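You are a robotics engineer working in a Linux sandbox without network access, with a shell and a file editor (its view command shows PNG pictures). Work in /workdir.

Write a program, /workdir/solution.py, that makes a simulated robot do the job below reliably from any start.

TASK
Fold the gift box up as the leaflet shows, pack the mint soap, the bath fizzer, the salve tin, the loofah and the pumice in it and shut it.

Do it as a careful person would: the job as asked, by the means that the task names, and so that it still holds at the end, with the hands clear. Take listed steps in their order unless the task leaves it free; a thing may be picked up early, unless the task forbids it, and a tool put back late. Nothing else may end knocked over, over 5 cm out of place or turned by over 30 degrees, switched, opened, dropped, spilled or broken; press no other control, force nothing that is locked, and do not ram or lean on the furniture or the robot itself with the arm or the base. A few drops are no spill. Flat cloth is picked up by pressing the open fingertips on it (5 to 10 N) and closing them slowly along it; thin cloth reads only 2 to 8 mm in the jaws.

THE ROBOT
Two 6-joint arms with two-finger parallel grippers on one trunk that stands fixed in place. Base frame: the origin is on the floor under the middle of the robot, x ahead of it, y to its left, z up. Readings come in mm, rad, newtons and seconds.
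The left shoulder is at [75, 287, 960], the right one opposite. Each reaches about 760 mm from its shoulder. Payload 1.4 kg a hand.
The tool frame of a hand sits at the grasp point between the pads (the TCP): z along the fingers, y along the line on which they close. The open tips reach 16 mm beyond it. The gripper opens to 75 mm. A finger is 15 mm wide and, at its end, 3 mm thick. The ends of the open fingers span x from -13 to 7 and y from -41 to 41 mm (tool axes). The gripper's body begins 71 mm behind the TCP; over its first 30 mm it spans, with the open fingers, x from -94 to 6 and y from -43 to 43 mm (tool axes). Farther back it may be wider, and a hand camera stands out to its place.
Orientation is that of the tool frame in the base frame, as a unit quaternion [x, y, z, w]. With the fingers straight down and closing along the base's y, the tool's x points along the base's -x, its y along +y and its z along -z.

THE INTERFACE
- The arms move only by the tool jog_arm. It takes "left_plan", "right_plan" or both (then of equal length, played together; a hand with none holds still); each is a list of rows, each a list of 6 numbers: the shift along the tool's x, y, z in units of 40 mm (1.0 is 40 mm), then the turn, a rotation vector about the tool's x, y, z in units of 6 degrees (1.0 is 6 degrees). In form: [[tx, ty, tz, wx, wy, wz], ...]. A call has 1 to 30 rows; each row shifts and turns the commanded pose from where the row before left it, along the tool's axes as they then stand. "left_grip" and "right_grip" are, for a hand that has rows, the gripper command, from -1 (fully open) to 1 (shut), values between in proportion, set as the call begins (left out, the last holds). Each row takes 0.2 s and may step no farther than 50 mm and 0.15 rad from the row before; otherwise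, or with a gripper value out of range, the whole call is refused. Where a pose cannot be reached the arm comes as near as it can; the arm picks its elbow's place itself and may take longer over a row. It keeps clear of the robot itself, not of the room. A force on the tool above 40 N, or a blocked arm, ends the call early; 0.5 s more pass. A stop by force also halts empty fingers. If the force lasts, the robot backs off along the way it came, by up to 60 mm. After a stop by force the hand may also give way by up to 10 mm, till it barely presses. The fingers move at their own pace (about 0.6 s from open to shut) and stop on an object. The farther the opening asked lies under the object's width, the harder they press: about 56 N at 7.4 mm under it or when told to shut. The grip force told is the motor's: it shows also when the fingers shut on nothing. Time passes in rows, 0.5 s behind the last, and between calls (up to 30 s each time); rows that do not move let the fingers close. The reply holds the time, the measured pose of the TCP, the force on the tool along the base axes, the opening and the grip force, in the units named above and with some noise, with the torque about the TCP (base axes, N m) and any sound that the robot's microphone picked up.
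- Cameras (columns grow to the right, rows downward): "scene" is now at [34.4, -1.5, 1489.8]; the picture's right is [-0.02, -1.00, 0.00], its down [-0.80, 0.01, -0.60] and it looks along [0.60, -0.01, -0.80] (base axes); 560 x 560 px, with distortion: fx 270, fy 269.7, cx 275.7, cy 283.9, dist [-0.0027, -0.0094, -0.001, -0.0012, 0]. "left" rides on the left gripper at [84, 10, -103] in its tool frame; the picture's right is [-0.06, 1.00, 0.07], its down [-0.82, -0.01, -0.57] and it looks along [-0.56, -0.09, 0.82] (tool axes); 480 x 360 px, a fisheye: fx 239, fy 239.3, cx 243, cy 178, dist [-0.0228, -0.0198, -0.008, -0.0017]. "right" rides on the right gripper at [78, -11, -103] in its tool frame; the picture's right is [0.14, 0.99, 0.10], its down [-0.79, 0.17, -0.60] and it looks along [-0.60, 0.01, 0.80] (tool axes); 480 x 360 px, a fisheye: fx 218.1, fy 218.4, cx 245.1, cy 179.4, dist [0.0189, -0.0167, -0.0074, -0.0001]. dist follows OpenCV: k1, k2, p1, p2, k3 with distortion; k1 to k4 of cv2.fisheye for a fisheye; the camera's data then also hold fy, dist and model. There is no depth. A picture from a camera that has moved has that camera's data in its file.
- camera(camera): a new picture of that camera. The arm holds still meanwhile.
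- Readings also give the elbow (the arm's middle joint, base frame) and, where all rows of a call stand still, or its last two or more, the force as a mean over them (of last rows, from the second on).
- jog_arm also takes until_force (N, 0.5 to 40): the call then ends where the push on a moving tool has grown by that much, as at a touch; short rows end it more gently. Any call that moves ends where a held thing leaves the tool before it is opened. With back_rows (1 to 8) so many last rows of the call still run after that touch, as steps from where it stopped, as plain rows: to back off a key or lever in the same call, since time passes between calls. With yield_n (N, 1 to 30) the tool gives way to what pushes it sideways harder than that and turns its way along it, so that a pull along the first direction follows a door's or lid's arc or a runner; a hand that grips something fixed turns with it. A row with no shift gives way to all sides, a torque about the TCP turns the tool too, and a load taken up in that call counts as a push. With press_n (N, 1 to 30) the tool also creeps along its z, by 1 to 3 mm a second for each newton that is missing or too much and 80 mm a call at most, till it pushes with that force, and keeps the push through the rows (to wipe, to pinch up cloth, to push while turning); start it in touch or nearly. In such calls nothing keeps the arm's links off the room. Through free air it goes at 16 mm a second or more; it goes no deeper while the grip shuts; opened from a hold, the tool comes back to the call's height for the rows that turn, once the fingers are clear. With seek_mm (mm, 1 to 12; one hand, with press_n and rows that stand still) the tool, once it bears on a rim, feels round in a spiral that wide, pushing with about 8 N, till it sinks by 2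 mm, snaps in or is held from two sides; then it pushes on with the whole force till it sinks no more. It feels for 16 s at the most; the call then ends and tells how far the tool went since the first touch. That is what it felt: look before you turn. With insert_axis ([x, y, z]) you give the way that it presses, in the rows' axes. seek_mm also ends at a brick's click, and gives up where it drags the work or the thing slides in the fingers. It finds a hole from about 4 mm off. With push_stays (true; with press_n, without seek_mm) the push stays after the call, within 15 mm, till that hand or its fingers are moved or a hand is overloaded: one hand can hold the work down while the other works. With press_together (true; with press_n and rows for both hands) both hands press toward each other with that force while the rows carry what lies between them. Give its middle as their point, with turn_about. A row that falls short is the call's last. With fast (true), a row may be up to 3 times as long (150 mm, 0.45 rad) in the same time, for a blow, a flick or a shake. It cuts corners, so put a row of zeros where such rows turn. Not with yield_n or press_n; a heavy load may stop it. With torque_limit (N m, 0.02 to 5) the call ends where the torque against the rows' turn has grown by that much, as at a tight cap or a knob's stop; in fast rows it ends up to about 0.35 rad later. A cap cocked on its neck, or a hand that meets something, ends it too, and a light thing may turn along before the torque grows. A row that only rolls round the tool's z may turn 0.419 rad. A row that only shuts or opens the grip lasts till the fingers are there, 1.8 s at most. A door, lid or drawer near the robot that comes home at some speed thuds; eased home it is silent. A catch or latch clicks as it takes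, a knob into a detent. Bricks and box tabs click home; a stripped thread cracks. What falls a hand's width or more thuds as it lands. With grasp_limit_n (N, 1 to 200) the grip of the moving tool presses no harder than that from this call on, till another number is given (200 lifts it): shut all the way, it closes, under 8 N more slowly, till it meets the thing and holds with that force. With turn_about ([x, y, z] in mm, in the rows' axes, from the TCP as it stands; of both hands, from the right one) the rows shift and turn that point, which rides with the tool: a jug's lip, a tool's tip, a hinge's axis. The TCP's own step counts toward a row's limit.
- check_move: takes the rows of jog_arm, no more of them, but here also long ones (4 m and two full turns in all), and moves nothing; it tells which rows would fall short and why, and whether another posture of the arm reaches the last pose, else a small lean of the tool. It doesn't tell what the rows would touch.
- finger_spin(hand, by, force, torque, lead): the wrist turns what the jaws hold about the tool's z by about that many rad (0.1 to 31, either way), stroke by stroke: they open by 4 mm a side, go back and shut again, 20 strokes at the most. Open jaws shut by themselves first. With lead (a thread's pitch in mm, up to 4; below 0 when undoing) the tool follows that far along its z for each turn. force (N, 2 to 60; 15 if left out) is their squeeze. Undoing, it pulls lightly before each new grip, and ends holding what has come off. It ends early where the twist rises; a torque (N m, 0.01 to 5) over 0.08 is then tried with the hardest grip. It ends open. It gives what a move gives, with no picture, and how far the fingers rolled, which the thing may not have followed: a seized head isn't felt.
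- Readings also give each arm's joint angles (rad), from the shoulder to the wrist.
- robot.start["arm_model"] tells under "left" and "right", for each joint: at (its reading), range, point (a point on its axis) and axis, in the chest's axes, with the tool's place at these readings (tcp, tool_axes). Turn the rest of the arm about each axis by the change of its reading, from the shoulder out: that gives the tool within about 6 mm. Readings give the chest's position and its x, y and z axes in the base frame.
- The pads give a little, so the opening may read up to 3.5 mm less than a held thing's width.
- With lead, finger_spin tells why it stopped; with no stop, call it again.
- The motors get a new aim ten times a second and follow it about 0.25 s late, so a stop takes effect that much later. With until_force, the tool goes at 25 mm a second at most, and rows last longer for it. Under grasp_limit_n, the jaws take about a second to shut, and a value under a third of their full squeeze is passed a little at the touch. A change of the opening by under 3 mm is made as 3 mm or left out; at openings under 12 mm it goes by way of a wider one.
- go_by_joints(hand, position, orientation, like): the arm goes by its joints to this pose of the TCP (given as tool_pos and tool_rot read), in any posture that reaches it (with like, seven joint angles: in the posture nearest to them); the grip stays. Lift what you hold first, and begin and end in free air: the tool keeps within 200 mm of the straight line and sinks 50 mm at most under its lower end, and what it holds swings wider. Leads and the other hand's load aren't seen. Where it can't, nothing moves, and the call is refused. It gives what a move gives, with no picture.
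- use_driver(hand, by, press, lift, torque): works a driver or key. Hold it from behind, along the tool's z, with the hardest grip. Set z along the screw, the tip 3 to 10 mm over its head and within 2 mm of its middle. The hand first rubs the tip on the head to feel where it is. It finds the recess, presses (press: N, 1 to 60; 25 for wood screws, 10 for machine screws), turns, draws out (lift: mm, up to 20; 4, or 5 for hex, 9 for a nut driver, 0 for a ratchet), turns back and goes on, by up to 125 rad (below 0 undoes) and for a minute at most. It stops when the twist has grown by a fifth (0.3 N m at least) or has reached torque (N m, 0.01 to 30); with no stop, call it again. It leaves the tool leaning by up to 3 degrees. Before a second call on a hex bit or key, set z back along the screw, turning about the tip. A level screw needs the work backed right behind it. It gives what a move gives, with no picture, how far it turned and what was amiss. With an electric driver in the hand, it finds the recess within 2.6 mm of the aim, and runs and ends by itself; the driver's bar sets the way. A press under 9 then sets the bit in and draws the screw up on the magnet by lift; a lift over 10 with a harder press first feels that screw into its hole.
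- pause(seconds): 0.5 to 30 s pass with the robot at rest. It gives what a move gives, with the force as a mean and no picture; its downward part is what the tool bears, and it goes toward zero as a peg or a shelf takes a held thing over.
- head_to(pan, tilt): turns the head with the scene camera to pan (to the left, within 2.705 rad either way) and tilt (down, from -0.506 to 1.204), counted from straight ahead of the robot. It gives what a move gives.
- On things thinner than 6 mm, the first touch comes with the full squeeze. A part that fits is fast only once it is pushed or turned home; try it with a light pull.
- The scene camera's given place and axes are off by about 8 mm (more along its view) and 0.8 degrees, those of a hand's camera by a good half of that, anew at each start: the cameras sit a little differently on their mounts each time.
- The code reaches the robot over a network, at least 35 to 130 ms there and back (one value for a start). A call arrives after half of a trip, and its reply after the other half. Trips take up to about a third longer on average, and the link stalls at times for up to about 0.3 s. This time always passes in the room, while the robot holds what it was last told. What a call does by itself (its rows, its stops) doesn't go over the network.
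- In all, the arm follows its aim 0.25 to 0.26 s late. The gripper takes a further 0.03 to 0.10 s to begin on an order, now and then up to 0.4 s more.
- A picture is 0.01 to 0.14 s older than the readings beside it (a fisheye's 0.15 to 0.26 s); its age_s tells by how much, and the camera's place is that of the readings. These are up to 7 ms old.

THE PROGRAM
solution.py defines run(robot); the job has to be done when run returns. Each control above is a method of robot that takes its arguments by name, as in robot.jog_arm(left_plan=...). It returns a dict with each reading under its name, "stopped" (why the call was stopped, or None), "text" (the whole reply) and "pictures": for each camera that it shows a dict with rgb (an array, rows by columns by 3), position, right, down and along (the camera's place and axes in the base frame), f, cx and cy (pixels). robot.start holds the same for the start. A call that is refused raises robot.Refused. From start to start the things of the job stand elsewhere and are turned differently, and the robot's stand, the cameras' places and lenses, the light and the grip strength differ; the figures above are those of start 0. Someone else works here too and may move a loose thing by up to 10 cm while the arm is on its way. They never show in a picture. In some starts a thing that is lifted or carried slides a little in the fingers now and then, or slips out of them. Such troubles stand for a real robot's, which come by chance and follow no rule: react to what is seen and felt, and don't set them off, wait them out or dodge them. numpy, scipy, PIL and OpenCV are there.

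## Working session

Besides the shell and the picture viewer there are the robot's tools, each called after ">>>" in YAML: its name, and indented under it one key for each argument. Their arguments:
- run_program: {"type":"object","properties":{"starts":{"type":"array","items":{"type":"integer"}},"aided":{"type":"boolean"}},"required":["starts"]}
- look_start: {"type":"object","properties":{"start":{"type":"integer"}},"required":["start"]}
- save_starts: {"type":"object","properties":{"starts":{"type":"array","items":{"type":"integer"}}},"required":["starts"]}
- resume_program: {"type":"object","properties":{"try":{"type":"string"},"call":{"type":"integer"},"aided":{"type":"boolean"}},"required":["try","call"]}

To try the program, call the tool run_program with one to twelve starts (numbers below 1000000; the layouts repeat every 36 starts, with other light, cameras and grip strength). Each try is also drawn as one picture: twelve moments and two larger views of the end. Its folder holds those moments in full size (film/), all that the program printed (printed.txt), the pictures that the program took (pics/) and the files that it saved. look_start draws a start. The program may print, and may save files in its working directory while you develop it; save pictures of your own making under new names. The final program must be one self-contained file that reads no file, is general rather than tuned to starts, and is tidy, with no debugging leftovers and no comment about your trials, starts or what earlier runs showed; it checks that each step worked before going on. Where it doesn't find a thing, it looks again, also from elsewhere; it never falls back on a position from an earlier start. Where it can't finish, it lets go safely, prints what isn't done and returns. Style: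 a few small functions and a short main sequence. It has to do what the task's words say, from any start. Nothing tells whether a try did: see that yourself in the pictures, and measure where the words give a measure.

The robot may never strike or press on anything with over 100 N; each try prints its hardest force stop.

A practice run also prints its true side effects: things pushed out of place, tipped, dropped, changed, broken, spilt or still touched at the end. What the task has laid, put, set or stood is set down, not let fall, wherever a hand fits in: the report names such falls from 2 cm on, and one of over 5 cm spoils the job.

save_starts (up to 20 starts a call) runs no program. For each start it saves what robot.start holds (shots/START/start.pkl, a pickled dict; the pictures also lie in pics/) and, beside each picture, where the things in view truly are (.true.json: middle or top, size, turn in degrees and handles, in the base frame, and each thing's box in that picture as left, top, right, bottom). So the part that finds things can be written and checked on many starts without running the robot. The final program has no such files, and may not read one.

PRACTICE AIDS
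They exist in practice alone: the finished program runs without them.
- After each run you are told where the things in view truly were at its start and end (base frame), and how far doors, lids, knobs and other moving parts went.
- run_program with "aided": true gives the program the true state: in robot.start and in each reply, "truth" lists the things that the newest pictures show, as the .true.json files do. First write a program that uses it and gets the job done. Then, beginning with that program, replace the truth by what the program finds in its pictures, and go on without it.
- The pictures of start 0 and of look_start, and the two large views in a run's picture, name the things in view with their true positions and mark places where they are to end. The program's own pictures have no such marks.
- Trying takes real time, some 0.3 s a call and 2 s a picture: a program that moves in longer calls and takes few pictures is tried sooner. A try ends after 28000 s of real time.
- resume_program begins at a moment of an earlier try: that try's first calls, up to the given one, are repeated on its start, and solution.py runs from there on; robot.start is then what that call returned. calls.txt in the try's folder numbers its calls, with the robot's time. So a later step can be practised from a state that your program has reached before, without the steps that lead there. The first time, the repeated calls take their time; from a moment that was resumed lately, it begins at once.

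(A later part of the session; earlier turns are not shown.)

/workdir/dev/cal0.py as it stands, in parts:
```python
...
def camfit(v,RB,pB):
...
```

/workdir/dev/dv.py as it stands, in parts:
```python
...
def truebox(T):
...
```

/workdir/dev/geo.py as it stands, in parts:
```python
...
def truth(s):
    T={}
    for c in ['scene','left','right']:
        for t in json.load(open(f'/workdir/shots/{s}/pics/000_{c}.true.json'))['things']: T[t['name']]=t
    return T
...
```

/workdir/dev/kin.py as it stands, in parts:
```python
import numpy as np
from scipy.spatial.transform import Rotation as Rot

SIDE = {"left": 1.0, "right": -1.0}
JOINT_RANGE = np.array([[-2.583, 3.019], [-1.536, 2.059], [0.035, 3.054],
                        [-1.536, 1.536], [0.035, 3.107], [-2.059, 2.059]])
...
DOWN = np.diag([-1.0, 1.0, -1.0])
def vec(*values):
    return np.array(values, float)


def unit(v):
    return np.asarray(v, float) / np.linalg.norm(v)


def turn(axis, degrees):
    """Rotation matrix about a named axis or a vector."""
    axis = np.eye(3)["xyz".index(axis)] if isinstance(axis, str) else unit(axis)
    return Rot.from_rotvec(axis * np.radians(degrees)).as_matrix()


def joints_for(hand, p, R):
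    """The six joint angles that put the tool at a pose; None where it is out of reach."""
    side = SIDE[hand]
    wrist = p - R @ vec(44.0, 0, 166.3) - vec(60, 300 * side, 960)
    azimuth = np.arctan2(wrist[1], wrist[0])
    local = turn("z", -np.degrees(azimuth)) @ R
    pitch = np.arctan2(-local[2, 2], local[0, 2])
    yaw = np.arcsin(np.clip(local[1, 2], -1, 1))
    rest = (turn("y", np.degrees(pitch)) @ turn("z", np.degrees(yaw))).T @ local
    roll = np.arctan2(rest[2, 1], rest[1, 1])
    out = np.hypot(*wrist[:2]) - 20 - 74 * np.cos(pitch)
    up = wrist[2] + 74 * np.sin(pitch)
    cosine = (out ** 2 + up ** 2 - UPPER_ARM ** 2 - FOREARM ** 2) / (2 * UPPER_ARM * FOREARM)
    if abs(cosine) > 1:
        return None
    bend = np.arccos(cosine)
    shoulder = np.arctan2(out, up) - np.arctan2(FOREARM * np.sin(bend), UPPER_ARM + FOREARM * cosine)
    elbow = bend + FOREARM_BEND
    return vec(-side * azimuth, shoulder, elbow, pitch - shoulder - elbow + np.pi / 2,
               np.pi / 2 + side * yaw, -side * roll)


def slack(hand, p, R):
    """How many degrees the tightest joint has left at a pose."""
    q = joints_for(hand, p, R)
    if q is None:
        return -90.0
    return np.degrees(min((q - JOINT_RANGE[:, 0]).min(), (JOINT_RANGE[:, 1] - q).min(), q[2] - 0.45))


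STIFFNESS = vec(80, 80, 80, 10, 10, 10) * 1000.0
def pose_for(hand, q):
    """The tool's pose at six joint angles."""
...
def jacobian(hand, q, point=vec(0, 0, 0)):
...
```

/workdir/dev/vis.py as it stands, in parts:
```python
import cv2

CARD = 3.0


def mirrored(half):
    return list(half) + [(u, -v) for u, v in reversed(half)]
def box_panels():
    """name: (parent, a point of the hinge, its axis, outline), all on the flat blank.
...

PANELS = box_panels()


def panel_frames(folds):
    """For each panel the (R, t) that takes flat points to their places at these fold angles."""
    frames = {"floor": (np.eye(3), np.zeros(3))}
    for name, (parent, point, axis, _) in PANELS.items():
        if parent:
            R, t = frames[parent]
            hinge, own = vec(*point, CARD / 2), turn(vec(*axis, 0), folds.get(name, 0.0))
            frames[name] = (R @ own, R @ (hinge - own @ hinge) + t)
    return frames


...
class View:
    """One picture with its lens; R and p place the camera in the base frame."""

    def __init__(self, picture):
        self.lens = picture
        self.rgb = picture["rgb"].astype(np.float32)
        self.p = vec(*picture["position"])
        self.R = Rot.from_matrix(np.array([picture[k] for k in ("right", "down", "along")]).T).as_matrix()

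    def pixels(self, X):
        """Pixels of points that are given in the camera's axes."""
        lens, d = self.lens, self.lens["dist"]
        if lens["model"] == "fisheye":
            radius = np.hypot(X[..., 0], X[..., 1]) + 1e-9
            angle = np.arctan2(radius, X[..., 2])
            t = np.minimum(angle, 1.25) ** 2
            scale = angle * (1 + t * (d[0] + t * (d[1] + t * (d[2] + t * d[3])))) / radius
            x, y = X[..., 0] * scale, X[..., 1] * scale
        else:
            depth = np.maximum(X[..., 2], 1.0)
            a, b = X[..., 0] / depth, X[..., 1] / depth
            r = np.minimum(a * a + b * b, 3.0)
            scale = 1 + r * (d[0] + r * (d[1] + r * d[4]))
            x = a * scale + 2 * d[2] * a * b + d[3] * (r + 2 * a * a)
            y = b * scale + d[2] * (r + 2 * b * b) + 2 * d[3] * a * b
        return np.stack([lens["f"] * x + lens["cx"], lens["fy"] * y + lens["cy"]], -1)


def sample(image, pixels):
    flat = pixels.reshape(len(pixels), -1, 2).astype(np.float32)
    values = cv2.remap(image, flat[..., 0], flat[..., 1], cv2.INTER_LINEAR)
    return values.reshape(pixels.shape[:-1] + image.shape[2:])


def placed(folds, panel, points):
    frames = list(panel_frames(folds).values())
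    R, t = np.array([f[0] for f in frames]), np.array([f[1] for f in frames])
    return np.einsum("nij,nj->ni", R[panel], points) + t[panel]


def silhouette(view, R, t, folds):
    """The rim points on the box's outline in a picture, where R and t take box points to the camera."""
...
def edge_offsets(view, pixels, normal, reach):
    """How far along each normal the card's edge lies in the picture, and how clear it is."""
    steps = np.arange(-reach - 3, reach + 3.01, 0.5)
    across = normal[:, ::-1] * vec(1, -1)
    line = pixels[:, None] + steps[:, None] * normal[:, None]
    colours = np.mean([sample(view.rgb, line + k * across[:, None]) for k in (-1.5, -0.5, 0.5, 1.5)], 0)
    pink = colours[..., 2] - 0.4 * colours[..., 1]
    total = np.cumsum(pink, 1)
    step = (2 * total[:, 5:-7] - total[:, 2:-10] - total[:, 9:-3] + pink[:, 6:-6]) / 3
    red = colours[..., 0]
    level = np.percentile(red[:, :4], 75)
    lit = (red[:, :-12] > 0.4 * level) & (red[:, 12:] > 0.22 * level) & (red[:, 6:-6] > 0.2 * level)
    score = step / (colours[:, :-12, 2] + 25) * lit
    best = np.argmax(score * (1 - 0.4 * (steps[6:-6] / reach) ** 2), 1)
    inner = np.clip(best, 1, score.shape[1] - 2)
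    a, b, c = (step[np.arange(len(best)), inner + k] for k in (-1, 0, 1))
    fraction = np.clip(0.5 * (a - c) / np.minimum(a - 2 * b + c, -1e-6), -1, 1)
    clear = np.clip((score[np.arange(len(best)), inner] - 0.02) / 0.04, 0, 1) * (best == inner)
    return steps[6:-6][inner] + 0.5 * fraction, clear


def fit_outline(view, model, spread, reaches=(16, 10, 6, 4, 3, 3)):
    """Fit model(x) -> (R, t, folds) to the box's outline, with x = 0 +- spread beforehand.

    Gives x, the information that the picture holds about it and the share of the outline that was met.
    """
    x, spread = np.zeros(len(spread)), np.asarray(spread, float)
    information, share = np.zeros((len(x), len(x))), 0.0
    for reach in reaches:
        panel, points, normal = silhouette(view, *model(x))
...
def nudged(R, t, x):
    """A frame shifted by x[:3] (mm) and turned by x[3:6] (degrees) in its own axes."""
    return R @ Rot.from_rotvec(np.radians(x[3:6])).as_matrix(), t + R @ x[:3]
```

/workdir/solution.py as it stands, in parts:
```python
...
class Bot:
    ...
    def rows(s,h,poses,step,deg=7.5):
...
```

```bash
cd /workdir; cat > dev/tips.py <<'E'
import sys; sys.argv=sys.argv[:1]
exec(open('/workdir/dev/cal0.py').read())
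def apex(view,guess):
    grid=np.stack(np.meshgrid(np.arange(-26,26,.25),np.arange(-26,30,.25)),-1)+guess
    red=sample(view.rgb[...,0],grid)
    bright=np.percentile(red[:100],40); dark=np.percentile(red,4)
    if bright<2.5*dark+20: return None
    n,lab,st,_=cv2.connectedComponentsWithStats((red<(bright+dark)/2).astype(np.uint8))
    k=1+np.argmax(st[1:,4]); top=st[k,1]
    if top==0 or top+st[k,3]<len(red): return None
    ys,xs=np.nonzero(lab[top:top+8]==k)
    return vec(grid[ys+top,xs,0].mean(),grid[top,0,1])
if __name__=='__main__':
  E=[];TE=[]
  for s in range(36):
    d=pickle.load(open(f'shots/{s}/start.pkl','rb'))
    for h in SIDE:
        v=View(d['pictures'][h]); p=vec(*d[h+'_tool_pos']); R=Rot.from_quat(d[h+'_tool_rot']).as_matrix()
        f=lambda x:v.pixels((np.array([[6+x[0],-38.5+x[1],16+x[2]],[6+x[0],38.5+x[1],16+x[2]]])@R.T+p-v.p)@v.R)
        a=[apex(v,g) for g in f([0,0,0])]
        if a[0] is None or a[1] is None: continue
        r=least_squares(lambda x:(f(x)-a).ravel(),[0,0,0]); 
        if abs(r.fun).max()<1.5: E.append(r.x)
        if s in (1,33): print(s,h,r.x,r.fun)
        if h=='left':
            RB,pB=truebox(truth(s)); x,I,sh=camfit(v,RB,pB); Rc,pc=nudged(v.R,v.p,x)
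            tcp=Rc@v.R.T@(p+R@r.x-v.p)+pc
            TE.append(np.r_[tcp-p,np.degrees(Rot.from_matrix(Rc@v.R.T).as_rotvec()),sh])
  E=np.array(E); print(len(E),E.mean(0),np.median(E,0),E.std(0),np.corrcoef(E.T)[0,2]); TE=np.array(TE); print(TE.mean(0),TE.std(0),TE.min(0),TE.max(0))
E
python3 dev/tips.py
```

```text
1 left [-3.11 -0.57  2.25] [ 0.02  0.45  0.   -0.43]
1 right [ 5.27  0.54 -8.38] [ 0.02 -0.25 -0.03  0.25]
33 left [-5.45  0.25  8.58] [-0.02 -0.37  0.    0.36]
33 right [ 1.14 -1.83 -0.07] [ 0.01  0.18  0.   -0.19]
58 [ 1.15  0.14 -1.09] [ 1.48  0.31 -1.21] [4.42 2.54 5.41] -0.7906999588778991
[-1.95  1.08  3.65  0.86 -0.19  0.55  0.82] [6.61 7.02 5.5  2.23 2.41 2.47 0.07] [-24.42 -19.02 -12.04  -3.42  -5.68  -3.25   0.64] [10.52 15.19 23.53  5.52  4.15  9.3   0.98]
```

```bash
cd /workdir; cp dev/vis.py dev/vis_old.py; python3 - <<'E'
s=open('dev/vis.py').read()
i=s.index("def fit_outline")
s=s[:i]+'''def fit_outline(view, model, start, reaches):
    """Fit model(z) -> (R, t, folds) to the box's outline, where z is standard normal beforehand.

    Gives z, what the picture tells about it (an information matrix) and the share of the outline that was met.
    """
    z = start.copy()
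    for reach in reaches:
        panel, points, normal = silhouette(view, *model(z))
        if len(points) < 12:
            return z, None, 0.0

        def shown(values):
            R, t, folds = model(values)
            return view.pixels(placed(folds, panel, points) @ R.T + t) + GLARE * normal

        pixels = shown(z)
        offsets, clear, lit = edge_offsets(view, pixels, normal, reach)
        J = np.array([((shown(z + d) - pixels) * normal).sum(1) / 0.01 for d in 0.01 * np.eye(len(z))]).T
        change = np.zeros(len(z))
        for scale in reach * vec(1.5, 0.9, 0.6, 0.45, 0.3, 0.3):
            weight = clear / (1 + ((offsets - J @ change) / scale) ** 2) ** 2 / (0.3 * reach) ** 2
            information = J.T @ (J * weight[:, None])
            change = np.linalg.solve(information + np.eye(len(z)), J.T @ (weight * offsets) - z)
        z = z + change
    met = (clear > 0.3) & (np.abs(offsets - J @ change) < 1.2)
    view.debug = (pixels, normal, offsets, clear, panel, points)
    return z, information, met.sum() / max(lit.sum(), 0.6 * len(met), 12)


def nudged(R, t, x):
    """A frame shifted by x[:3] (mm) and turned by x[3:6] (degrees) in its own axes."""
    return R @ Rot.from_rotvec(np.radians(x[3:6])).as_matrix(), t + R @ x[:3]


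def fingertip(view, guess):
    """The pixel of the point of the dark finger near a guess, or None against a dark ground."""
    grid = np.stack(np.meshgrid(np.arange(-26, 26, 0.25), np.arange(-26, 30, 0.25)), -1) + guess
    red = sample(view.rgb[..., 0], grid)
    bright, dark = np.percentile(red[:100], 30), np.percentile(red, 4)
    if bright < 2.5 * dark + 20:
        return None
    _, labels, stats, _ = cv2.connectedComponentsWithStats((red < (bright + dark) / 2).astype(np.uint8))
    finger = 1 + np.argmax(stats[1:, 4])
    top = stats[finger, 1]
    if top == 0 or top + stats[finger, 3] < len(red):
        return None
    columns = np.nonzero(labels[top:top + 8] == finger)[1]
    return vec(grid[0, columns, 0].mean(), grid[top, 0, 1])


class Belief:
    """A Kalman filter over the box's place and folds and the errors of the arms and cameras."""

    def __init__(self):
        spreads = {"box": [15, 15, 8, 3], "scene mount": [5, 5, 12, 0.7, 0.7, 0.7]}
        for hand in SIDE:
            spreads[hand + " joints"] = [1, 1, 1, 2.2, 2.2, 3.2]
            spreads[hand + " play"] = PLAY
            spreads[hand + " foot"] = [6, 6, 2]
            spreads[hand + " mount"] = [2.6, 2.6, 7, 0.4, 0.4, 0.4]
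        spreads.update({name: [0.0] for name in FOLDS})
        ends = np.cumsum([len(s) for s in spreads.values()])
        self.at = {name: np.arange(end - len(s), end) for (name, s), end in zip(spreads.items(), ends)}
        self.mean = np.zeros(ends[-1])
        self.cov = np.diag(np.concatenate(list(spreads.values())) ** 2.0)

    def get(self, name, x=None):
        return (self.mean if x is None else x)[self.at[name]]

    def reset(self, name, value, spread):
        at = self.at[name]
        self.mean[at], self.cov[at], self.cov[:, at] = value, 0, 0
        self.cov[at, at] = np.square(spread)

    def loosen(self, name, spread):
        self.cov[self.at[name], self.at[name]] += np.square(spread)

    def folds(self, x=None):
        return {name: self.get(name, x)[0] for name in FOLDS}

    def box(self, x=None):
        place = self.get("box", x)
        return turn("z", place[3]), place[:3]

    def joint_error(self, hand, x=None):
        return np.radians(self.get(hand + " joints", x) + self.get(hand + " play", x))

    def tool(self, hand, q, x=None):
        """Where the tool truly is at these joint readings."""
        p, R = pose_for(hand, q + self.joint_error(hand, x))
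        return p + self.get(hand + " foot", x), R

    def camera(self, view, x=None):
        """Where the camera truly was for a picture."""
        R, p = nudged(*view.mount, self.get(view.name + " mount", x))
        if view.name not in SIDE:
            return R, p
        tool_p, tool_R = self.tool(view.name, view.joints, x)
        return tool_R @ R, tool_p + tool_R @ p

    def observe(self, predict, seen, noise):
        """Take in a measurement that predict(x) foretells, unless it is far off."""
        expected = predict(self.mean)
        H = np.array([(predict(self.mean + d) - expected) / 1e-3 for d in 1e-3 * np.eye(len(self.mean))]).T
        inverse = np.linalg.inv(H @ self.cov @ H.T + noise ** 2 * np.eye(len(H)))
        if (seen - expected) @ inverse @ (seen - expected) > 25:
            return False
        gain = self.cov @ H.T @ inverse
        self.mean, self.cov = self.mean + gain @ (seen - expected), self.cov - gain @ H @ self.cov
        return True

    def see_fingers(self, view, opening):
        """Place the hand's camera by the two fingertips in its picture."""
        tips = np.array([[6.0, s * (opening / 2 + 1.6), 16.0] for s in (-1, 1)])

        def predict(x):
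            R, p = nudged(*view.mount, self.get(view.name + " mount", x))
            return view.pixels((tips - p) @ R).ravel()

        found = [fingertip(view, guess) for guess in predict(self.mean).reshape(2, 2)]
        return all(tip is not None for tip in found) and self.observe(predict, np.ravel(found), 0.8)

    def see_box(self, view, enough=0.5):
        """Match the box to a picture; tells the share of its outline that was met."""
        used = np.concatenate([at for name, at in self.at.items()
                               if name == "box" or name in FOLDS or name.startswith(view.name)])
        sizes, axes = np.linalg.eigh(self.cov[np.ix_(used, used)])
        basis = self.cov[:, used] @ axes[:, sizes > 1e-5] / np.sqrt(sizes[sizes > 1e-5])

        def model(z):
            x = self.mean + basis @ z
            (camera_R, camera_p), (box_R, box_p) = self.camera(view, x), self.box(x)
            return camera_R.T @ box_R, camera_R.T @ (box_p - camera_p), self.folds(x)

        count = basis.shape[1]
        starts = [np.zeros(count)] * 2 + list(np.random.default_rng(0).normal(size=(8, count)))
        best = (None, None, 0.0)
        for k, start in enumerate(starts):
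            fit = fit_outline(view, model, start, (20, 13, 8, 5, 3, 3) if k else (8, 5, 3, 3))
            best = fit if fit[2] > best[2] + 0.01 else best
            if best[2] > 0.95 - 0.03 * k:
                break
        z, information, share = best
        if share >= enough:
            gained = np.eye(count) - np.linalg.inv(information + np.eye(count))
            self.mean, self.cov = self.mean + basis @ z, self.cov - basis @ gained @ basis.T
        return share
'''
s=s.replace("    return steps[6:-6][inner] + 0.5 * fraction, clear\n","    return steps[6:-6][inner] + 0.5 * fraction, clear, lit[:, lit.shape[1] // 2]\n")
s=s.replace("CARD = 3.0\n","CARD = 3.0\nGLARE = 0.4\nPLAY = [0.15, 0.12, 0.12, 0.3, 0.3, 0.3]\n")
s=s.replace("PANELS = box_panels()\n","PANELS = box_panels()\nFOLDS = list(PANELS)[1:]\n")
s=s.replace('''    """One picture with its lens; R and p place the camera in the base frame."""

    def __init__(self, picture):
        self.lens = picture
        self.rgb = picture["rgb"].astype(np.float32)
        self.p = vec(*picture["position"])
        self.R = Rot.from_matrix(np.array([picture[k] for k in ("right", "down", "along")]).T).as_matrix()
''','''    """One picture with its lens; mount is the camera's given place on its hand, or else in the base frame."""

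    def __init__(self, name, picture, tool=None):
        self.name, self.lens = name, picture
        self.rgb = picture["rgb"].astype(np.float32)
        R = Rot.from_matrix(np.array([picture[k] for k in ("right", "down", "along")]).T).as_matrix()
        self.mount = (R, vec(*picture["position"]))
        if tool:
            self.mount = (tool[1].T @ R, tool[1].T @ (self.mount[1] - tool[0]))
            self.joints = joints_for(name, *tool)
''')
s=s.replace('''def panel_frames(folds):
    """For each panel the (R, t) that takes flat points to their places at these fold angles."""
''','''def panel_frames(folds):
    """For each panel the (R, t) that takes flat points to their places at these fold angles."""
''')
open('dev/vis.py','w').write(s)
s=open('dev/kin.py').read()
s=s.replace('''    axis = np.eye(3)["xyz".index(axis)] if isinstance(axis, str) else unit(axis)
    return Rot.from_rotvec(axis * np.radians(degrees)).as_matrix()''','''    axis = np.eye(3)["xyz".index(axis)] if isinstance(axis, str) else unit(axis)
    return cv2.Rodrigues(axis * np.radians(degrees))[0]''').replace("import numpy as np\n","import cv2\nimport numpy as np\n")
s=s.replace('''    if abs(cosine) > 1:
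        return None
    bend = np.arccos(cosine)''','''    cosine = np.clip(cosine, -1, 1)
    bend = np.arccos(cosine)''').replace("that put the tool at a pose; None where it is out of reach.","that put the tool at a pose, or stretch the arm toward it.").replace('''    if q is None:
        return -90.0
''','')
open('dev/kin.py','w').write(s)
E
sed -i '1,2d' dev/vis.py
cat > dev/rig.py <<'E'


TIP = vec(0, 0, 16)
OPEN, SHUT = 75.0, 0.0


def hand_turn(yaw=0.0, ahead=0.0, aside=0.0):
    """A tool orientation: fingers down, then leant ahead and to the left, then turned about the vertical."""
    return turn("z", yaw) @ turn("x", aside) @ turn("y", -ahead) @ DOWN


class Aim:
    """Where a point of the tool is to be, how the tool is turned there and the force it is to push with."""

    def __init__(self, place, R, force=(0, 0, 0), point=TIP):
        self.place, self.R, self.force, self.point = vec(*place), R, vec(*force), vec(*point)

    def within(self, R, p):
        return Aim(R @ self.place + p, R @ self.R, R @ self.force, self.point)

    def toward(self, other, share):
        place = self.place + self.R @ (other.point - self.point)
        swing = Rot.from_rotvec(share * Rot.from_matrix(other.R @ self.R.T).as_rotvec()).as_matrix()
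        return Aim(place + share * (other.place - place), swing @ self.R,
                   self.force + share * (other.force - self.force), other.point)


class Rig:
    """The robot, moved by true places and forces."""

    def __init__(self, robot):
        self.robot, self.reading, self.belief = robot, robot.start, Belief()
        self.command, self.aim = {}, {}
        self.trim = {hand: np.zeros(6) for hand in SIDE}
        self.heard = ""
        for hand in SIDE:
            self.take_over(hand)

    def read_pose(self, hand):
        return vec(*self.reading[hand + "_tool_pos"]), Rot.from_quat(self.reading[hand + "_tool_rot"]).as_matrix()

    def joints(self, hand):
        return joints_for(hand, *self.read_pose(hand))

    def opening(self, hand):
        return self.reading[hand + "_gripper_width"]

    def take_over(self, hand):
        """Go on from where the arm stands."""
        self.command[hand] = self.read_pose(hand)
        self.aim[hand] = Aim(*self.belief.tool(hand, self.joints(hand)), point=(0, 0, 0))

    def where(self, hand, point=None):
        """The true place of a point of the tool in the box's frame."""
        (p, R), (box_R, box_p) = self.belief.tool(hand, self.joints(hand)), self.belief.box()
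        return box_R.T @ (p + R @ (self.aim[hand].point if point is None else vec(*point)) - box_p)

    def joints_at(self, hand, aim):
        p = aim.place - aim.R @ aim.point - self.belief.get(hand + " foot")
        return joints_for(hand, p, aim.R) - self.belief.joint_error(hand)

    def command_for(self, hand, aim):
        """The pose to command so that the soft arm, held at the aim, pushes with its force."""
        q = self.joints_at(hand, aim)
        if aim.force.any():
            q = q + jacobian(hand, q, aim.point)[:3].T @ aim.force / STIFFNESS
        return pose_for(hand, np.clip(q + self.trim[hand], JOINT_RANGE[:, 0] + 0.03, JOINT_RANGE[:, 1] - 0.03))

    def row_to(self, hand, aim):
        (p, R), (to_p, to_R) = self.command[hand], self.command_for(hand, aim)
        shift, swing = R.T @ (to_p - p), Rot.from_matrix(R.T @ to_R).as_rotvec()
        shift, swing = shift / max(1, np.linalg.norm(shift) / 48), swing / max(1, np.linalg.norm(swing) / 0.148)
        self.command[hand] = (p + R @ shift, R @ Rot.from_rotvec(swing).as_matrix())
        return np.r_[shift / 40, np.degrees(swing) / 6].tolist()

    def row_count(self, hand, aim, speed):
        (p, R), (to_p, to_R) = self.command[hand], self.command_for(hand, aim)
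        return max(np.linalg.norm(to_p - p) / (0.2 * speed), Rot.from_matrix(R.T @ to_R).magnitude() / 0.12)

    def move(self, paths, speed=150, grip=None, frame=None, **options):
        """Lead the hands through their aims (in the box's frame), in step; tells whether nothing stopped them."""
        frame = frame or self.belief.box()
        plans = {hand: [] for hand in paths}
        for aims in zip(*paths.values()):
            goals = {hand: aim.within(*frame) for hand, aim in zip(paths, aims)}
            count = int(max(self.row_count(hand, goal, speed) for hand, goal in goals.items())) + 1
            for hand, goal in goals.items():
                plans[hand] += [self.row_to(hand, self.aim[hand].toward(goal, (k + 1) / count)) for k in range(count)]
                self.aim[hand] = goal
        for hand, opening in (grip or {}).items():
            options[hand + "_grip"] = float(np.clip(1 - 2 * opening / OPEN, -1, 1))
        for first in range(0, len(next(iter(plans.values()))), 30):
            part = {hand + "_plan": rows[first:first + 30] for hand, rows in plans.items()}
            self.reading = self.robot.jog_arm(**part, **options)
            short = [hand for hand in SIDE if hand + " hand out of reach" in self.reading["text"]]
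            if short or self.reading["stopped"]:
                for hand in SIDE if self.reading["stopped"] else short:
                    self.take_over(hand)
                return False
        return True

    def go(self, hand, *aims, grip=None, **options):
        return self.move({hand: aims}, grip=None if grip is None else {hand: grip}, **options)

    def stay(self, hand, **options):
        return self.go(hand, self.aim[hand], frame=BASE, **options)

    def settle(self, hand, within=1.0):
        """Work off what the joints' friction leaves between a free hand and its aim."""
        for _ in range(4):
            goal, q = self.joints_at(hand, self.aim[hand]), self.joints(hand)
            if np.linalg.norm(pose_for(hand, goal)[0] - pose_for(hand, q)[0]) < within:
                break
            self.trim[hand] = np.clip(self.trim[hand] + 0.8 * (goal - q), -0.025, 0.025)
            self.stay(hand)
        self.trim[hand] = np.zeros(6)

    def picture(self, camera):
        self.reading = self.robot.pause(seconds=0.5)
        picture = self.robot.camera(camera=camera)["pictures"][camera]
        if camera not in SIDE:
            return View(camera, picture)
        self.belief.reset(camera + " play", 0, PLAY)
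        return View(camera, picture, self.read_pose(camera))

    def look(self, camera, enough=0.5):
        """Bring the belief up to date with a new picture; tells whether the box was recognised in it."""
        view = self.picture(camera)
        if camera in SIDE and self.opening(camera) > 70:
            self.belief.see_fingers(view, self.opening(camera))
        return self.belief.see_box(view, enough) >= enough


BASE = (np.eye(3), np.zeros(3))
E
cat > dev/dbg.py <<'E'


import pickle, copy, base64, time
np.set_printoptions(precision=1,suppress=True,linewidth=200)
SHORT={'front wall':'front','wall top':'top','inner wall':'inner','back wall':'back','lid flap':'flap','left lid wing':'left wing','right lid wing':'right wing'}
ABBR=lambda k:''.join(w[0] for w in k.split()) if ' ' in k else k
class Spy:
    def __init__(s,robot): s.r=robot; s.Refused=robot.Refused; s.T={}; s.cur={}; s.n=0; s.snd=[]; s.start=s.note(robot.start)
    def note(s,r):
        s.cur={t['name']:t for t in r.get('truth',[])}; s.T.update(s.cur)
        for k,v in r.items():
            if 'out of reach' in k or (k=='stopped' and v): say('  !!',s.n,k,v)
            if 'sound' in k or 'hear' in k: say('  ~~',s.n,k,v)
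        return r
    def __getattr__(s,k):
        def f(**kw):
            r=getattr(s.r,k)(**kw); s.n+=1; return s.note(r)
        return f
LOG=[]
def say(*a):
    with open('log.txt','a') as f: print(*a,file=f)
def tfolds(T):
    return {SHORT.get(k[9:],k[9:]):t['now'] for k,t in T.items() if 'now' in t}
def tbox(rig):
    b=rig.robot.cur.get('gift box')
    if not b: return ''
    R,p=rig.belief.box(); d=np.round(R.T@(vec(*b['centre'])-p-vec(0,0,1.5)),1)
    return f"{d} {((b['yaw']+90-rig.belief.get('box')[3]+180)%360-180) if 'yaw' in b else 99:.1f}"+(f" tilt{b['tilt']}" if b.get('tilt') else '')
def sh(rig,h=None,tag=''):
    R,p=rig.belief.box(); o=[]
    for h in ([h] if h else SIDE):
        o+=[h[0],np.round(R.T@(rig.aim[h].place-p)).astype(int),rig.where(h),'F',np.round(R.T@rig.reading[h+'_ft_force']).astype(int),f'w{rig.opening(h):.0f}']
    say(rig.robot.n,tag,*o,'|',tbox(rig),' '.join(f'{ABBR(k)}={v:.1f}' if abs(v)<10 else f'{ABBR(k)}={v:.0f}' for k,v in sorted(tfolds(rig.robot.cur).items()) if abs(v)>.5))
_see=Belief.see_box; _pic=Rig.picture; _move=Rig.move
RIG=[]; VERB=[1]
def picture(rig,cam):
    v=_pic(rig,cam); LOG.append(dict(n=rig.robot.n,name=cam,pic=v.lens,tool=rig.read_pose(cam) if cam in SIDE else None,before=(rig.belief.mean.copy(),rig.belief.cov.copy()),truth=dict(rig.robot.cur),q={h:rig.joints(h) for h in SIDE},w={h:rig.opening(h) for h in SIDE})); return v
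def see_box(b,view,*a,**k):
    LOG[-1]['before']=(b.mean.copy(),b.cov.copy()); t=time.process_time()
    r=_see(b,view,*a,**k); LOG[-1]['after']=b.mean.copy(); tf=tfolds(RIG[0].robot.cur)
    say(RIG[0].robot.n,'see',view.name,f'#{len(LOG)-1} {r:.2f} {time.process_time()-t:.1f}s',b.get('box'),'err',tbox(RIG[0]),' '.join(f"{ABBR(k)}={v:.0f}"+(f"/{tf[k]:.0f}" if k in tf else '') for k,v in b.folds().items() if abs(v)>1 or abs(tf.get(k,0))>2))
    return r
def move(rig,paths,*a,**k):
    r=_move(rig,paths,*a,**k)
    if VERB[0]: sh(rig,list(paths)[0] if len(paths)==1 else None)
    return r
Belief.see_box=see_box; Rig.picture=picture; Rig.move=move
MARKS={}
def mark(rig,name):
    rig.reading=rig.robot.pause(seconds=0.5)
    MARKS[name]=copy.deepcopy(dict({k:v for k,v in rig.__dict__.items() if k not in('robot','reading','belief','aim')},n=rig.robot.n,T=rig.robot.T,belief=rig.belief.__dict__,aim={h:a.__dict__ for h,a in rig.aim.items()}))
    say('== mark',name,rig.robot.n,f"t={rig.reading['time_s']:.0f}")
def begin(robot):
    rig=Rig(Spy(robot)); RIG[:]=[rig]
    if RESUME:
        m=pickle.loads(base64.b64decode(RESUME)); rig.robot.n=m.pop('n'); rig.robot.T=m.pop('T'); rig.belief.__dict__.update(m.pop('belief')); rig.aim={h:Aim(**a) for h,a in m.pop('aim').items()}; rig.__dict__.update(m)
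    return rig
def run(robot):
    rig=begin(robot)
    try: main(rig)
    finally:
        pickle.dump(LOG,open('log.pkl','wb')); pickle.dump(MARKS,open('marks.pkl','wb'))
E
cat > dev/mk.py <<'E'
import sys,pickle,base64,glob,os
exp=sys.argv[1]; res='None'; st='None'
if len(sys.argv)>2:
    run=glob.glob(f'/workdir/runs/{int(sys.argv[2].split("_")[0]):03d}_start{sys.argv[2].split("_")[1] if "_" in sys.argv[2] else "*"}')[0]; m=pickle.load(open(run+'/marks.pkl','rb'))[sys.argv[3]]
    res=repr(base64.b64encode(pickle.dumps(m))); st=repr(sys.argv[3]); print(os.path.basename(run),'call',m['n'])
parts=[p for p in ('kin','vis','find','rig','job','dbg') if os.path.exists(f'/workdir/dev/{p}.py')]
open('/workdir/solution.py','w').write(''.join(open(f'/workdir/dev/{p}.py').read() for p in parts)+f'RESUME={res}\nSTAGE={st}\n'+open(f'/workdir/dev/{exp}.py').read())
E
cat > dev/L <<'E'
#!/bin/bash
cat $(ls -d /workdir/runs/* | tail -1)/log.txt | sed 's/  */ /g; s/\[ /[/g; s/ \]/]/g'
E
chmod +x dev/L
cat > dev/e4.py <<'E'
O=hand_turn
PARK={'left':Aim((250,560,940),DOWN),'right':Aim((280,-480,940),DOWN)}
def calibrate(rig):
    VERB[0]=0
    b=rig.robot.T['gift box']; rig.belief.reset('box',[*b['centre'][:2],741,b['yaw']+90],[10,10,8,2])
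    rig.move({h:[PARK[h]] for h in SIDE},frame=BASE)
    rig.robot.head_to(pan=0.2,tilt=1.1); rig.look('scene')
    for h,s in SIDE.items():
        for (u,v,w),yaw,fw,sd in [((-10,0,130),-20,0,0),((0,40,70),-80,10,0),((0,70,60),0,5,-30)]:
            rig.go(h,Aim((u,s*v,w),O(s*yaw,fw,s*sd))); rig.look(h)
        rig.go(h,Aim((0,s*200,120),O(0,5,-20*s)))
    for k in rig.belief.at:
        if k not in FOLDS and 'play' not in k: say(k,rig.belief.get(k),np.sqrt(np.diag(rig.belief.cov))[rig.belief.at[k]])
    VERB[0]=1
def main(rig):
    calibrate(rig)
    RR=O(10,10,35)
    rig.go('right',Aim((0,-20,25),RR),grip=0); rig.go('right',Aim((0,-20,3),RR),Aim((0,-20,2),RR,(0,0,-12)),speed=50)
    mark(rig,'held')
    RL=O(0,0,-20); pt=(0,37.5,16)
    A=lambda u,v,w,F=(0,0,0):Aim((u,v,w),RL,F,pt)
    for u in (0,0,-100,-100):
        rig.go('left',A(u,156,15)); 
        if u==0: rig.look('left')
        rig.go('left',A(u,156,0),A(u,156,0,(0,0,-4)),speed=30)
        rig.go('left',A(u,145,0,(0,-5,-3)),speed=30)
        rig.go('left',A(u,145,3,(0,-5,1)))
        rig.go('left',A(u,145,6,(0,-5,1)))
        rig.go('left',A(u,145,10,(0,-5,1)))
        rig.go('left',A(u,170,20))
E
python3 dev/mk.py e4
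```

```text
(no output)
```

>>> run_program:
  starts: [27]
  aided: true

```text
start 27: the program ran to its end; ended at 72 s after 59 calls; force stops 0; side effects: gb is still touched; picture: runs/010_start27/film.png
truly, at the start (base frame, mm): gift box middle [368.0, 120.0, 733.0], turned -84.0 degrees; mint soap middle [384.0, -274.0, 752.0], turned 57.0 degrees; gift box inside top [370.0, 121.0, 735.0], turned -84.0 degrees; bath fizzer middle [412.0, -210.0, 752.0], turned -143.0 degrees; salve tin middle [305.0, -267.0, 752.0], turned -82.0 degrees; loofah middle [333.0, -169.0, 753.0]; pumice middle [378.0, -97.0, 753.0], turned 0.0 degrees; gift box front wall middle [267.0, 110.0, 733.0], turned to -0.0 degrees (shut 90.0, open 0.0); gift box wall top middle [240.0, 107.0, 733.0], turned to -0.0 degrees (shut 90.0, open 0.0); gift box inner wall middle [212.0, 104.0, 733.0], turned to -0.0 degrees (shut 90.0, open 0.0); treats board middle [362.0, -198.0, 736.0], turned 159.0 degrees; gift box right front ear middle [279.0, -11.0, 733.0], turned to -0.0 degrees (shut 90.0, open 0.0); gift box right side middle [381.0, 0.0, 733.0], turned to 0.0 degrees (shut 90.0, open 0.0); gift box left front ear middle [253.0, 230.0, 733.0], turned to -0.0 degrees (shut 90.0, open 0.0); gift box left side middle [355.0, 241.0, 733.0], turned to 0.0 degrees (shut 90.0, open 0.0); gift box back wall middle [469.0, 131.0, 733.0], turned to -0.0 degrees (shut 90.0, open 0.0)
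truly, at the end (base frame, mm): gift box middle [368.0, 120.0, 733.0], turned -84.0 degrees; mint soap middle [384.0, -274.0, 752.0], turned 57.0 degrees; gift box inside top [370.0, 120.0, 735.0], turned -84.0 degrees; bath fizzer middle [412.0, -210.0, 752.0], turned -143.0 degrees; salve tin middle [305.0, -267.0, 752.0], turned -82.0 degrees; loofah middle [333.0, -169.0, 753.0]; pumice middle [378.0, -97.0, 753.0], turned 0.0 degrees; gift box left front ear middle [253.0, 230.0, 734.0], turned to 0.0 degrees (shut 90.0, open 0.0); gift box right side middle [381.0, 0.0, 733.0], turned to 0.0 degrees (shut 90.0, open 0.0); gift box front wall middle [267.0, 110.0, 733.0], turned to 0.0 degrees (shut 90.0, open 0.0); gift box back wall middle [469.0, 131.0, 733.0], turned to 0.0 degrees (shut 90.0, open 0.0); gift box left side middle [355.0, 241.0, 734.0], turned to 0.6 degrees (shut 90.0, open 0.0); gift box wall top middle [240.0, 107.0, 733.0], turned to -0.0 degrees (shut 90.0, open 0.0); gift box right back ear middle [481.0, 10.0, 733.0], turned to 0.0 degrees (shut 90.0, open 0.0); gift box right front ear middle [279.0, -11.0, 733.0], turned to 0.0 degrees (shut 90.0, open 0.0); gift box inner wall middle [212.0, 104.0, 733.0], turned to -0.0 degrees (shut 90.0, open 0.0)
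truly, parts that move: gift box front wall turns from 90 (shut) to 0 (open) degrees: -0 at the start, -0 to -0 on the way, 0 at the end; gift box wall top turns from 90 (shut) to 0 (open) degrees: -0 at the start, -0 to -0 on the way, -0 at the end; gift box inner wall turns from 90 (shut) to 0 (open) degrees: -0 at the start, -0 to -0 on the way, -0 at the end; gift box right front ear turns from 90 (shut) to 0 (open) degrees: -0 at the start, -0 to -0 on the way, 0 at the end; gift box right side turns from 90 (shut) to 0 (open) degrees: 0 at the start, 0 to 0 on the way, 0 at the end; gift box left front ear turns from 90 (shut) to 0 (open) degrees: -0 at the start, -0 to -0 on the way, 0 at the end; gift box left side turns from 90 (shut) to 0 (open) degrees: 0 at the start, 0 to 5.1 on the way, 0.6 at the end; gift box back wall turns from 90 (shut) to 0 (open) degrees: -0 at the start, -0 to -0 on the way, 0 at the end
```

```bash
/workdir/dev/L
```

```text
4 see scene #0 0.96 0.0s [363.5 124.1 734.9 6.9] err [4. -4.6 -3.4] -0.9 
7 see left #1 0.95 0.1s [365.4 120.8 732.1 6.7] err [2.5 -1.1 -0.6] -0.7 
10 see left #2 0.96 0.0s [364.5 119.8 734. 6.7] err [3.5 -0.2 -2.5] -0.7 
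13 see left #3 0.96 0.0s [365. 120.9 733.2 6.5] err [2.9 -1.2 -1.7] -0.5 
17 see right #4 0.93 0.1s [365.9 122. 733.3 6.6] err [1.9 -2.2 -1.8] -0.6 
20 see right #5 0.96 0.0s [366. 122.2 733. 6.7] err [1.7 -2.4 -1.5] -0.7 
23 see right #6 1.00 0.0s [366. 122.2 732.5 6.6] err [1.7 -2.4 -1.] -0.6 
box [366. 122.2 732.5 6.6] [3.7 4. 2.7 0.5]
scene mount [1.6 -2.4 -7. -0.4 0.2 0.5] [4.1 3.7 3.4 0.2 0.3 0.5]
left joints [-1. -0.5 0.3 0.7 -1.4 0.4] [0.6 0.6 0.7 0.6 0.3 0.7]
left foot [-0.3 2.6 -0.] [4.1 4. 1.9]
left mount [0.2 1.2 3.3 -0.5 0.3 0.2] [0.8 0.6 0.9 0.2 0.3 0.2]
right joints [-0. 0. 0.5 -0.4 0.9 0.8] [0.5 0.5 0.6 0.5 0.3 0.6]
right foot [-1.7 -1.7 0.2] [4.4 4. 1.9]
right mount [-0.3 -5.4 -10.1 0.2 -0.2 0.1] [0.8 0.6 0.9 0.2 0.3 0.2]
25 r [0 -20 25] [-2.2 -22.7 25.6] F [-5 -4 2] w0 | [1.7 -2.4 -1.] -0.6 
26 r [0 -20 2] [-1.2 -23.4 2.8] F [0 -1 13] w0 | [1.7 -2.4 -1.] -0.6 
== mark held 27 t=42
28 l [0 156 15] [-0.7 155.1 16.3] F [-1 0 1] w75 | [1.7 -2.4 -1.] -0.6 
30 see left #7 0.94 0.1s [366.8 122.1 732.6 6.5] err [0.9 -2.3 -1.1] -0.5 
31 l [0 156 0] [1.1 156.6 1.4] F [0 1 7] w75 | [0.9 -2.3 -1.1] -0.5 
32 l [0 145 0] [1.5 145.3 1.9] F [0 6 4] w75 | [0.9 -2.3 -1.1] -0.5 
33 l [0 145 3] [1.6 145.2 2.5] F [1 6 -1] w75 | [0.9 -2.3 -1.1] -0.5 
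34 l [0 145 6] [1.7 145.1 4.4] F [1 5 -2] w75 | [0.9 -2.3 -1.1] -0.5 ls=1.7
35 l [0 145 10] [1.8 145. 6.9] F [0 4 -2] w75 | [0.9 -2.3 -1.1] -0.5 ls=5.1
36 l [0 170 20] [-1.6 169.2 17.2] F [0 -1 -1] w75 | [0.9 -2.3 -1.1] -0.5 ls=0.7
37 l [0 156 15] [1.4 157.1 15.9] F [0 1 1] w75 | [0.9 -2.3 -1.1] -0.5 ls=0.7
39 see left #8 0.97 0.0s [367.2 122.2 732.5 6.5] err [0.6 -2.2 -1.] -0.5 
40 l [0 156 0] [0.6 157.3 1.2] F [0 1 6] w75 | [0.6 -2.2 -1.] -0.5 ls=0.7
41 l [0 145 0] [1.6 145.1 2.1] F [-1 6 5] w75 | [0.6 -2.2 -1.] -0.5 ls=0.6
42 l [0 145 3] [1.7 145.1 2.6] F [1 5 -1] w75 | [0.6 -2.2 -1.] -0.5 ls=0.6
43 l [0 145 6] [1.4 145.3 3.4] F [2 4 -2] w75 | [0.6 -2.2 -1.] -0.5 ls=1.2
44 l [0 145 10] [1.5 145.3 6.5] F [0 5 -3] w75 | [0.6 -2.2 -1.] -0.5 ls=5.0
45 l [0 170 20] [-1.1 169.6 17.2] F [3 -2 -3] w75 | [0.6 -2.2 -1.] -0.5 ls=0.6
46 l [-100 156 15] [-99.8 156.5 14.3] F [4 0 -2] w75 | [0.6 -2.2 -1.] -0.5 ls=0.6
 !! 47 left hand out of reach, approached as far as the arm can row 3 (row 3: the arm would meet the robot's body; short by 5.0 mm and 0.0 rad)
47 l [-99 127 35] [-98.9 126.6 35.1] F [0 -1 2] w75 | [0.6 -2.2 -1.] -0.5 ls=0.6
 !! 48 left hand out of reach, approached as far as the arm can row 1 (row 1: the arm would meet the robot's body; short by 5.0 mm and 0.017 rad)
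48 l [-99 126 35] [-98.9 126.1 34.6] F [-3 1 2] w75 | [0.6 -2.2 -1.] -0.5 ls=0.6
49 l [-100 145 3] [-97.2 124.5 7.7] F [0 1 1] w75 | [0.6 -2.2 -1.] -0.5 ls=0.6
50 l [-100 145 6] [-97.8 124.6 8.] F [1 1 -1] w75 | [0.6 -2.2 -1.] -0.5 ls=0.6
51 l [-100 145 10] [-97.4 124.9 12.] F [1 1 -2] w75 | [0.6 -2.2 -1.] -0.5 ls=0.6
52 l [-100 170 20] [-101.4 167.6 17.6] F [0 -1 -1] w75 | [0.6 -2.2 -1.] -0.5 ls=0.6
53 l [-100 156 15] [-99.5 154.5 14.7] F [-1 0 0] w75 | [0.6 -2.2 -1.] -0.5 ls=0.6
 !! 54 left hand out of reach, approached as far as the arm can row 3 (row 3: the arm would meet the robot's body; short by 5.0 mm and 0.0 rad)
54 l [-100 125 36] [-100. 125. 35.6] F [1 1 1] w75 | [0.6 -2.2 -1.] -0.5 ls=0.6
 !! 55 left hand out of reach, approached as far as the arm can row 1 (row 1: the arm would meet the robot's body; short by 3.0 mm and 0.017 rad)
55 l [-100 123 36] [-99.8 123.4 35.5] F [0 1 -1] w75 | [0.6 -2.2 -1.] -0.5 ls=0.6
56 l [-100 145 3] [-95.5 124.8 7.4] F [2 0 0] w75 | [0.6 -2.2 -1.] -0.5 ls=0.6
57 l [-100 145 6] [-97. 125.4 7.8] F [0 -1 -1] w75 | [0.6 -2.2 -1.] -0.5 ls=0.6
58 l [-100 145 10] [-97.3 125.1 12.2] F [0 1 -2] w75 | [0.6 -2.2 -1.] -0.5 ls=0.6
59 l [-100 170 20] [-103. 169.4 17.] F [0 -1 -2] w75 | [0.6 -2.2 -1.] -0.5 ls=0.6
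```

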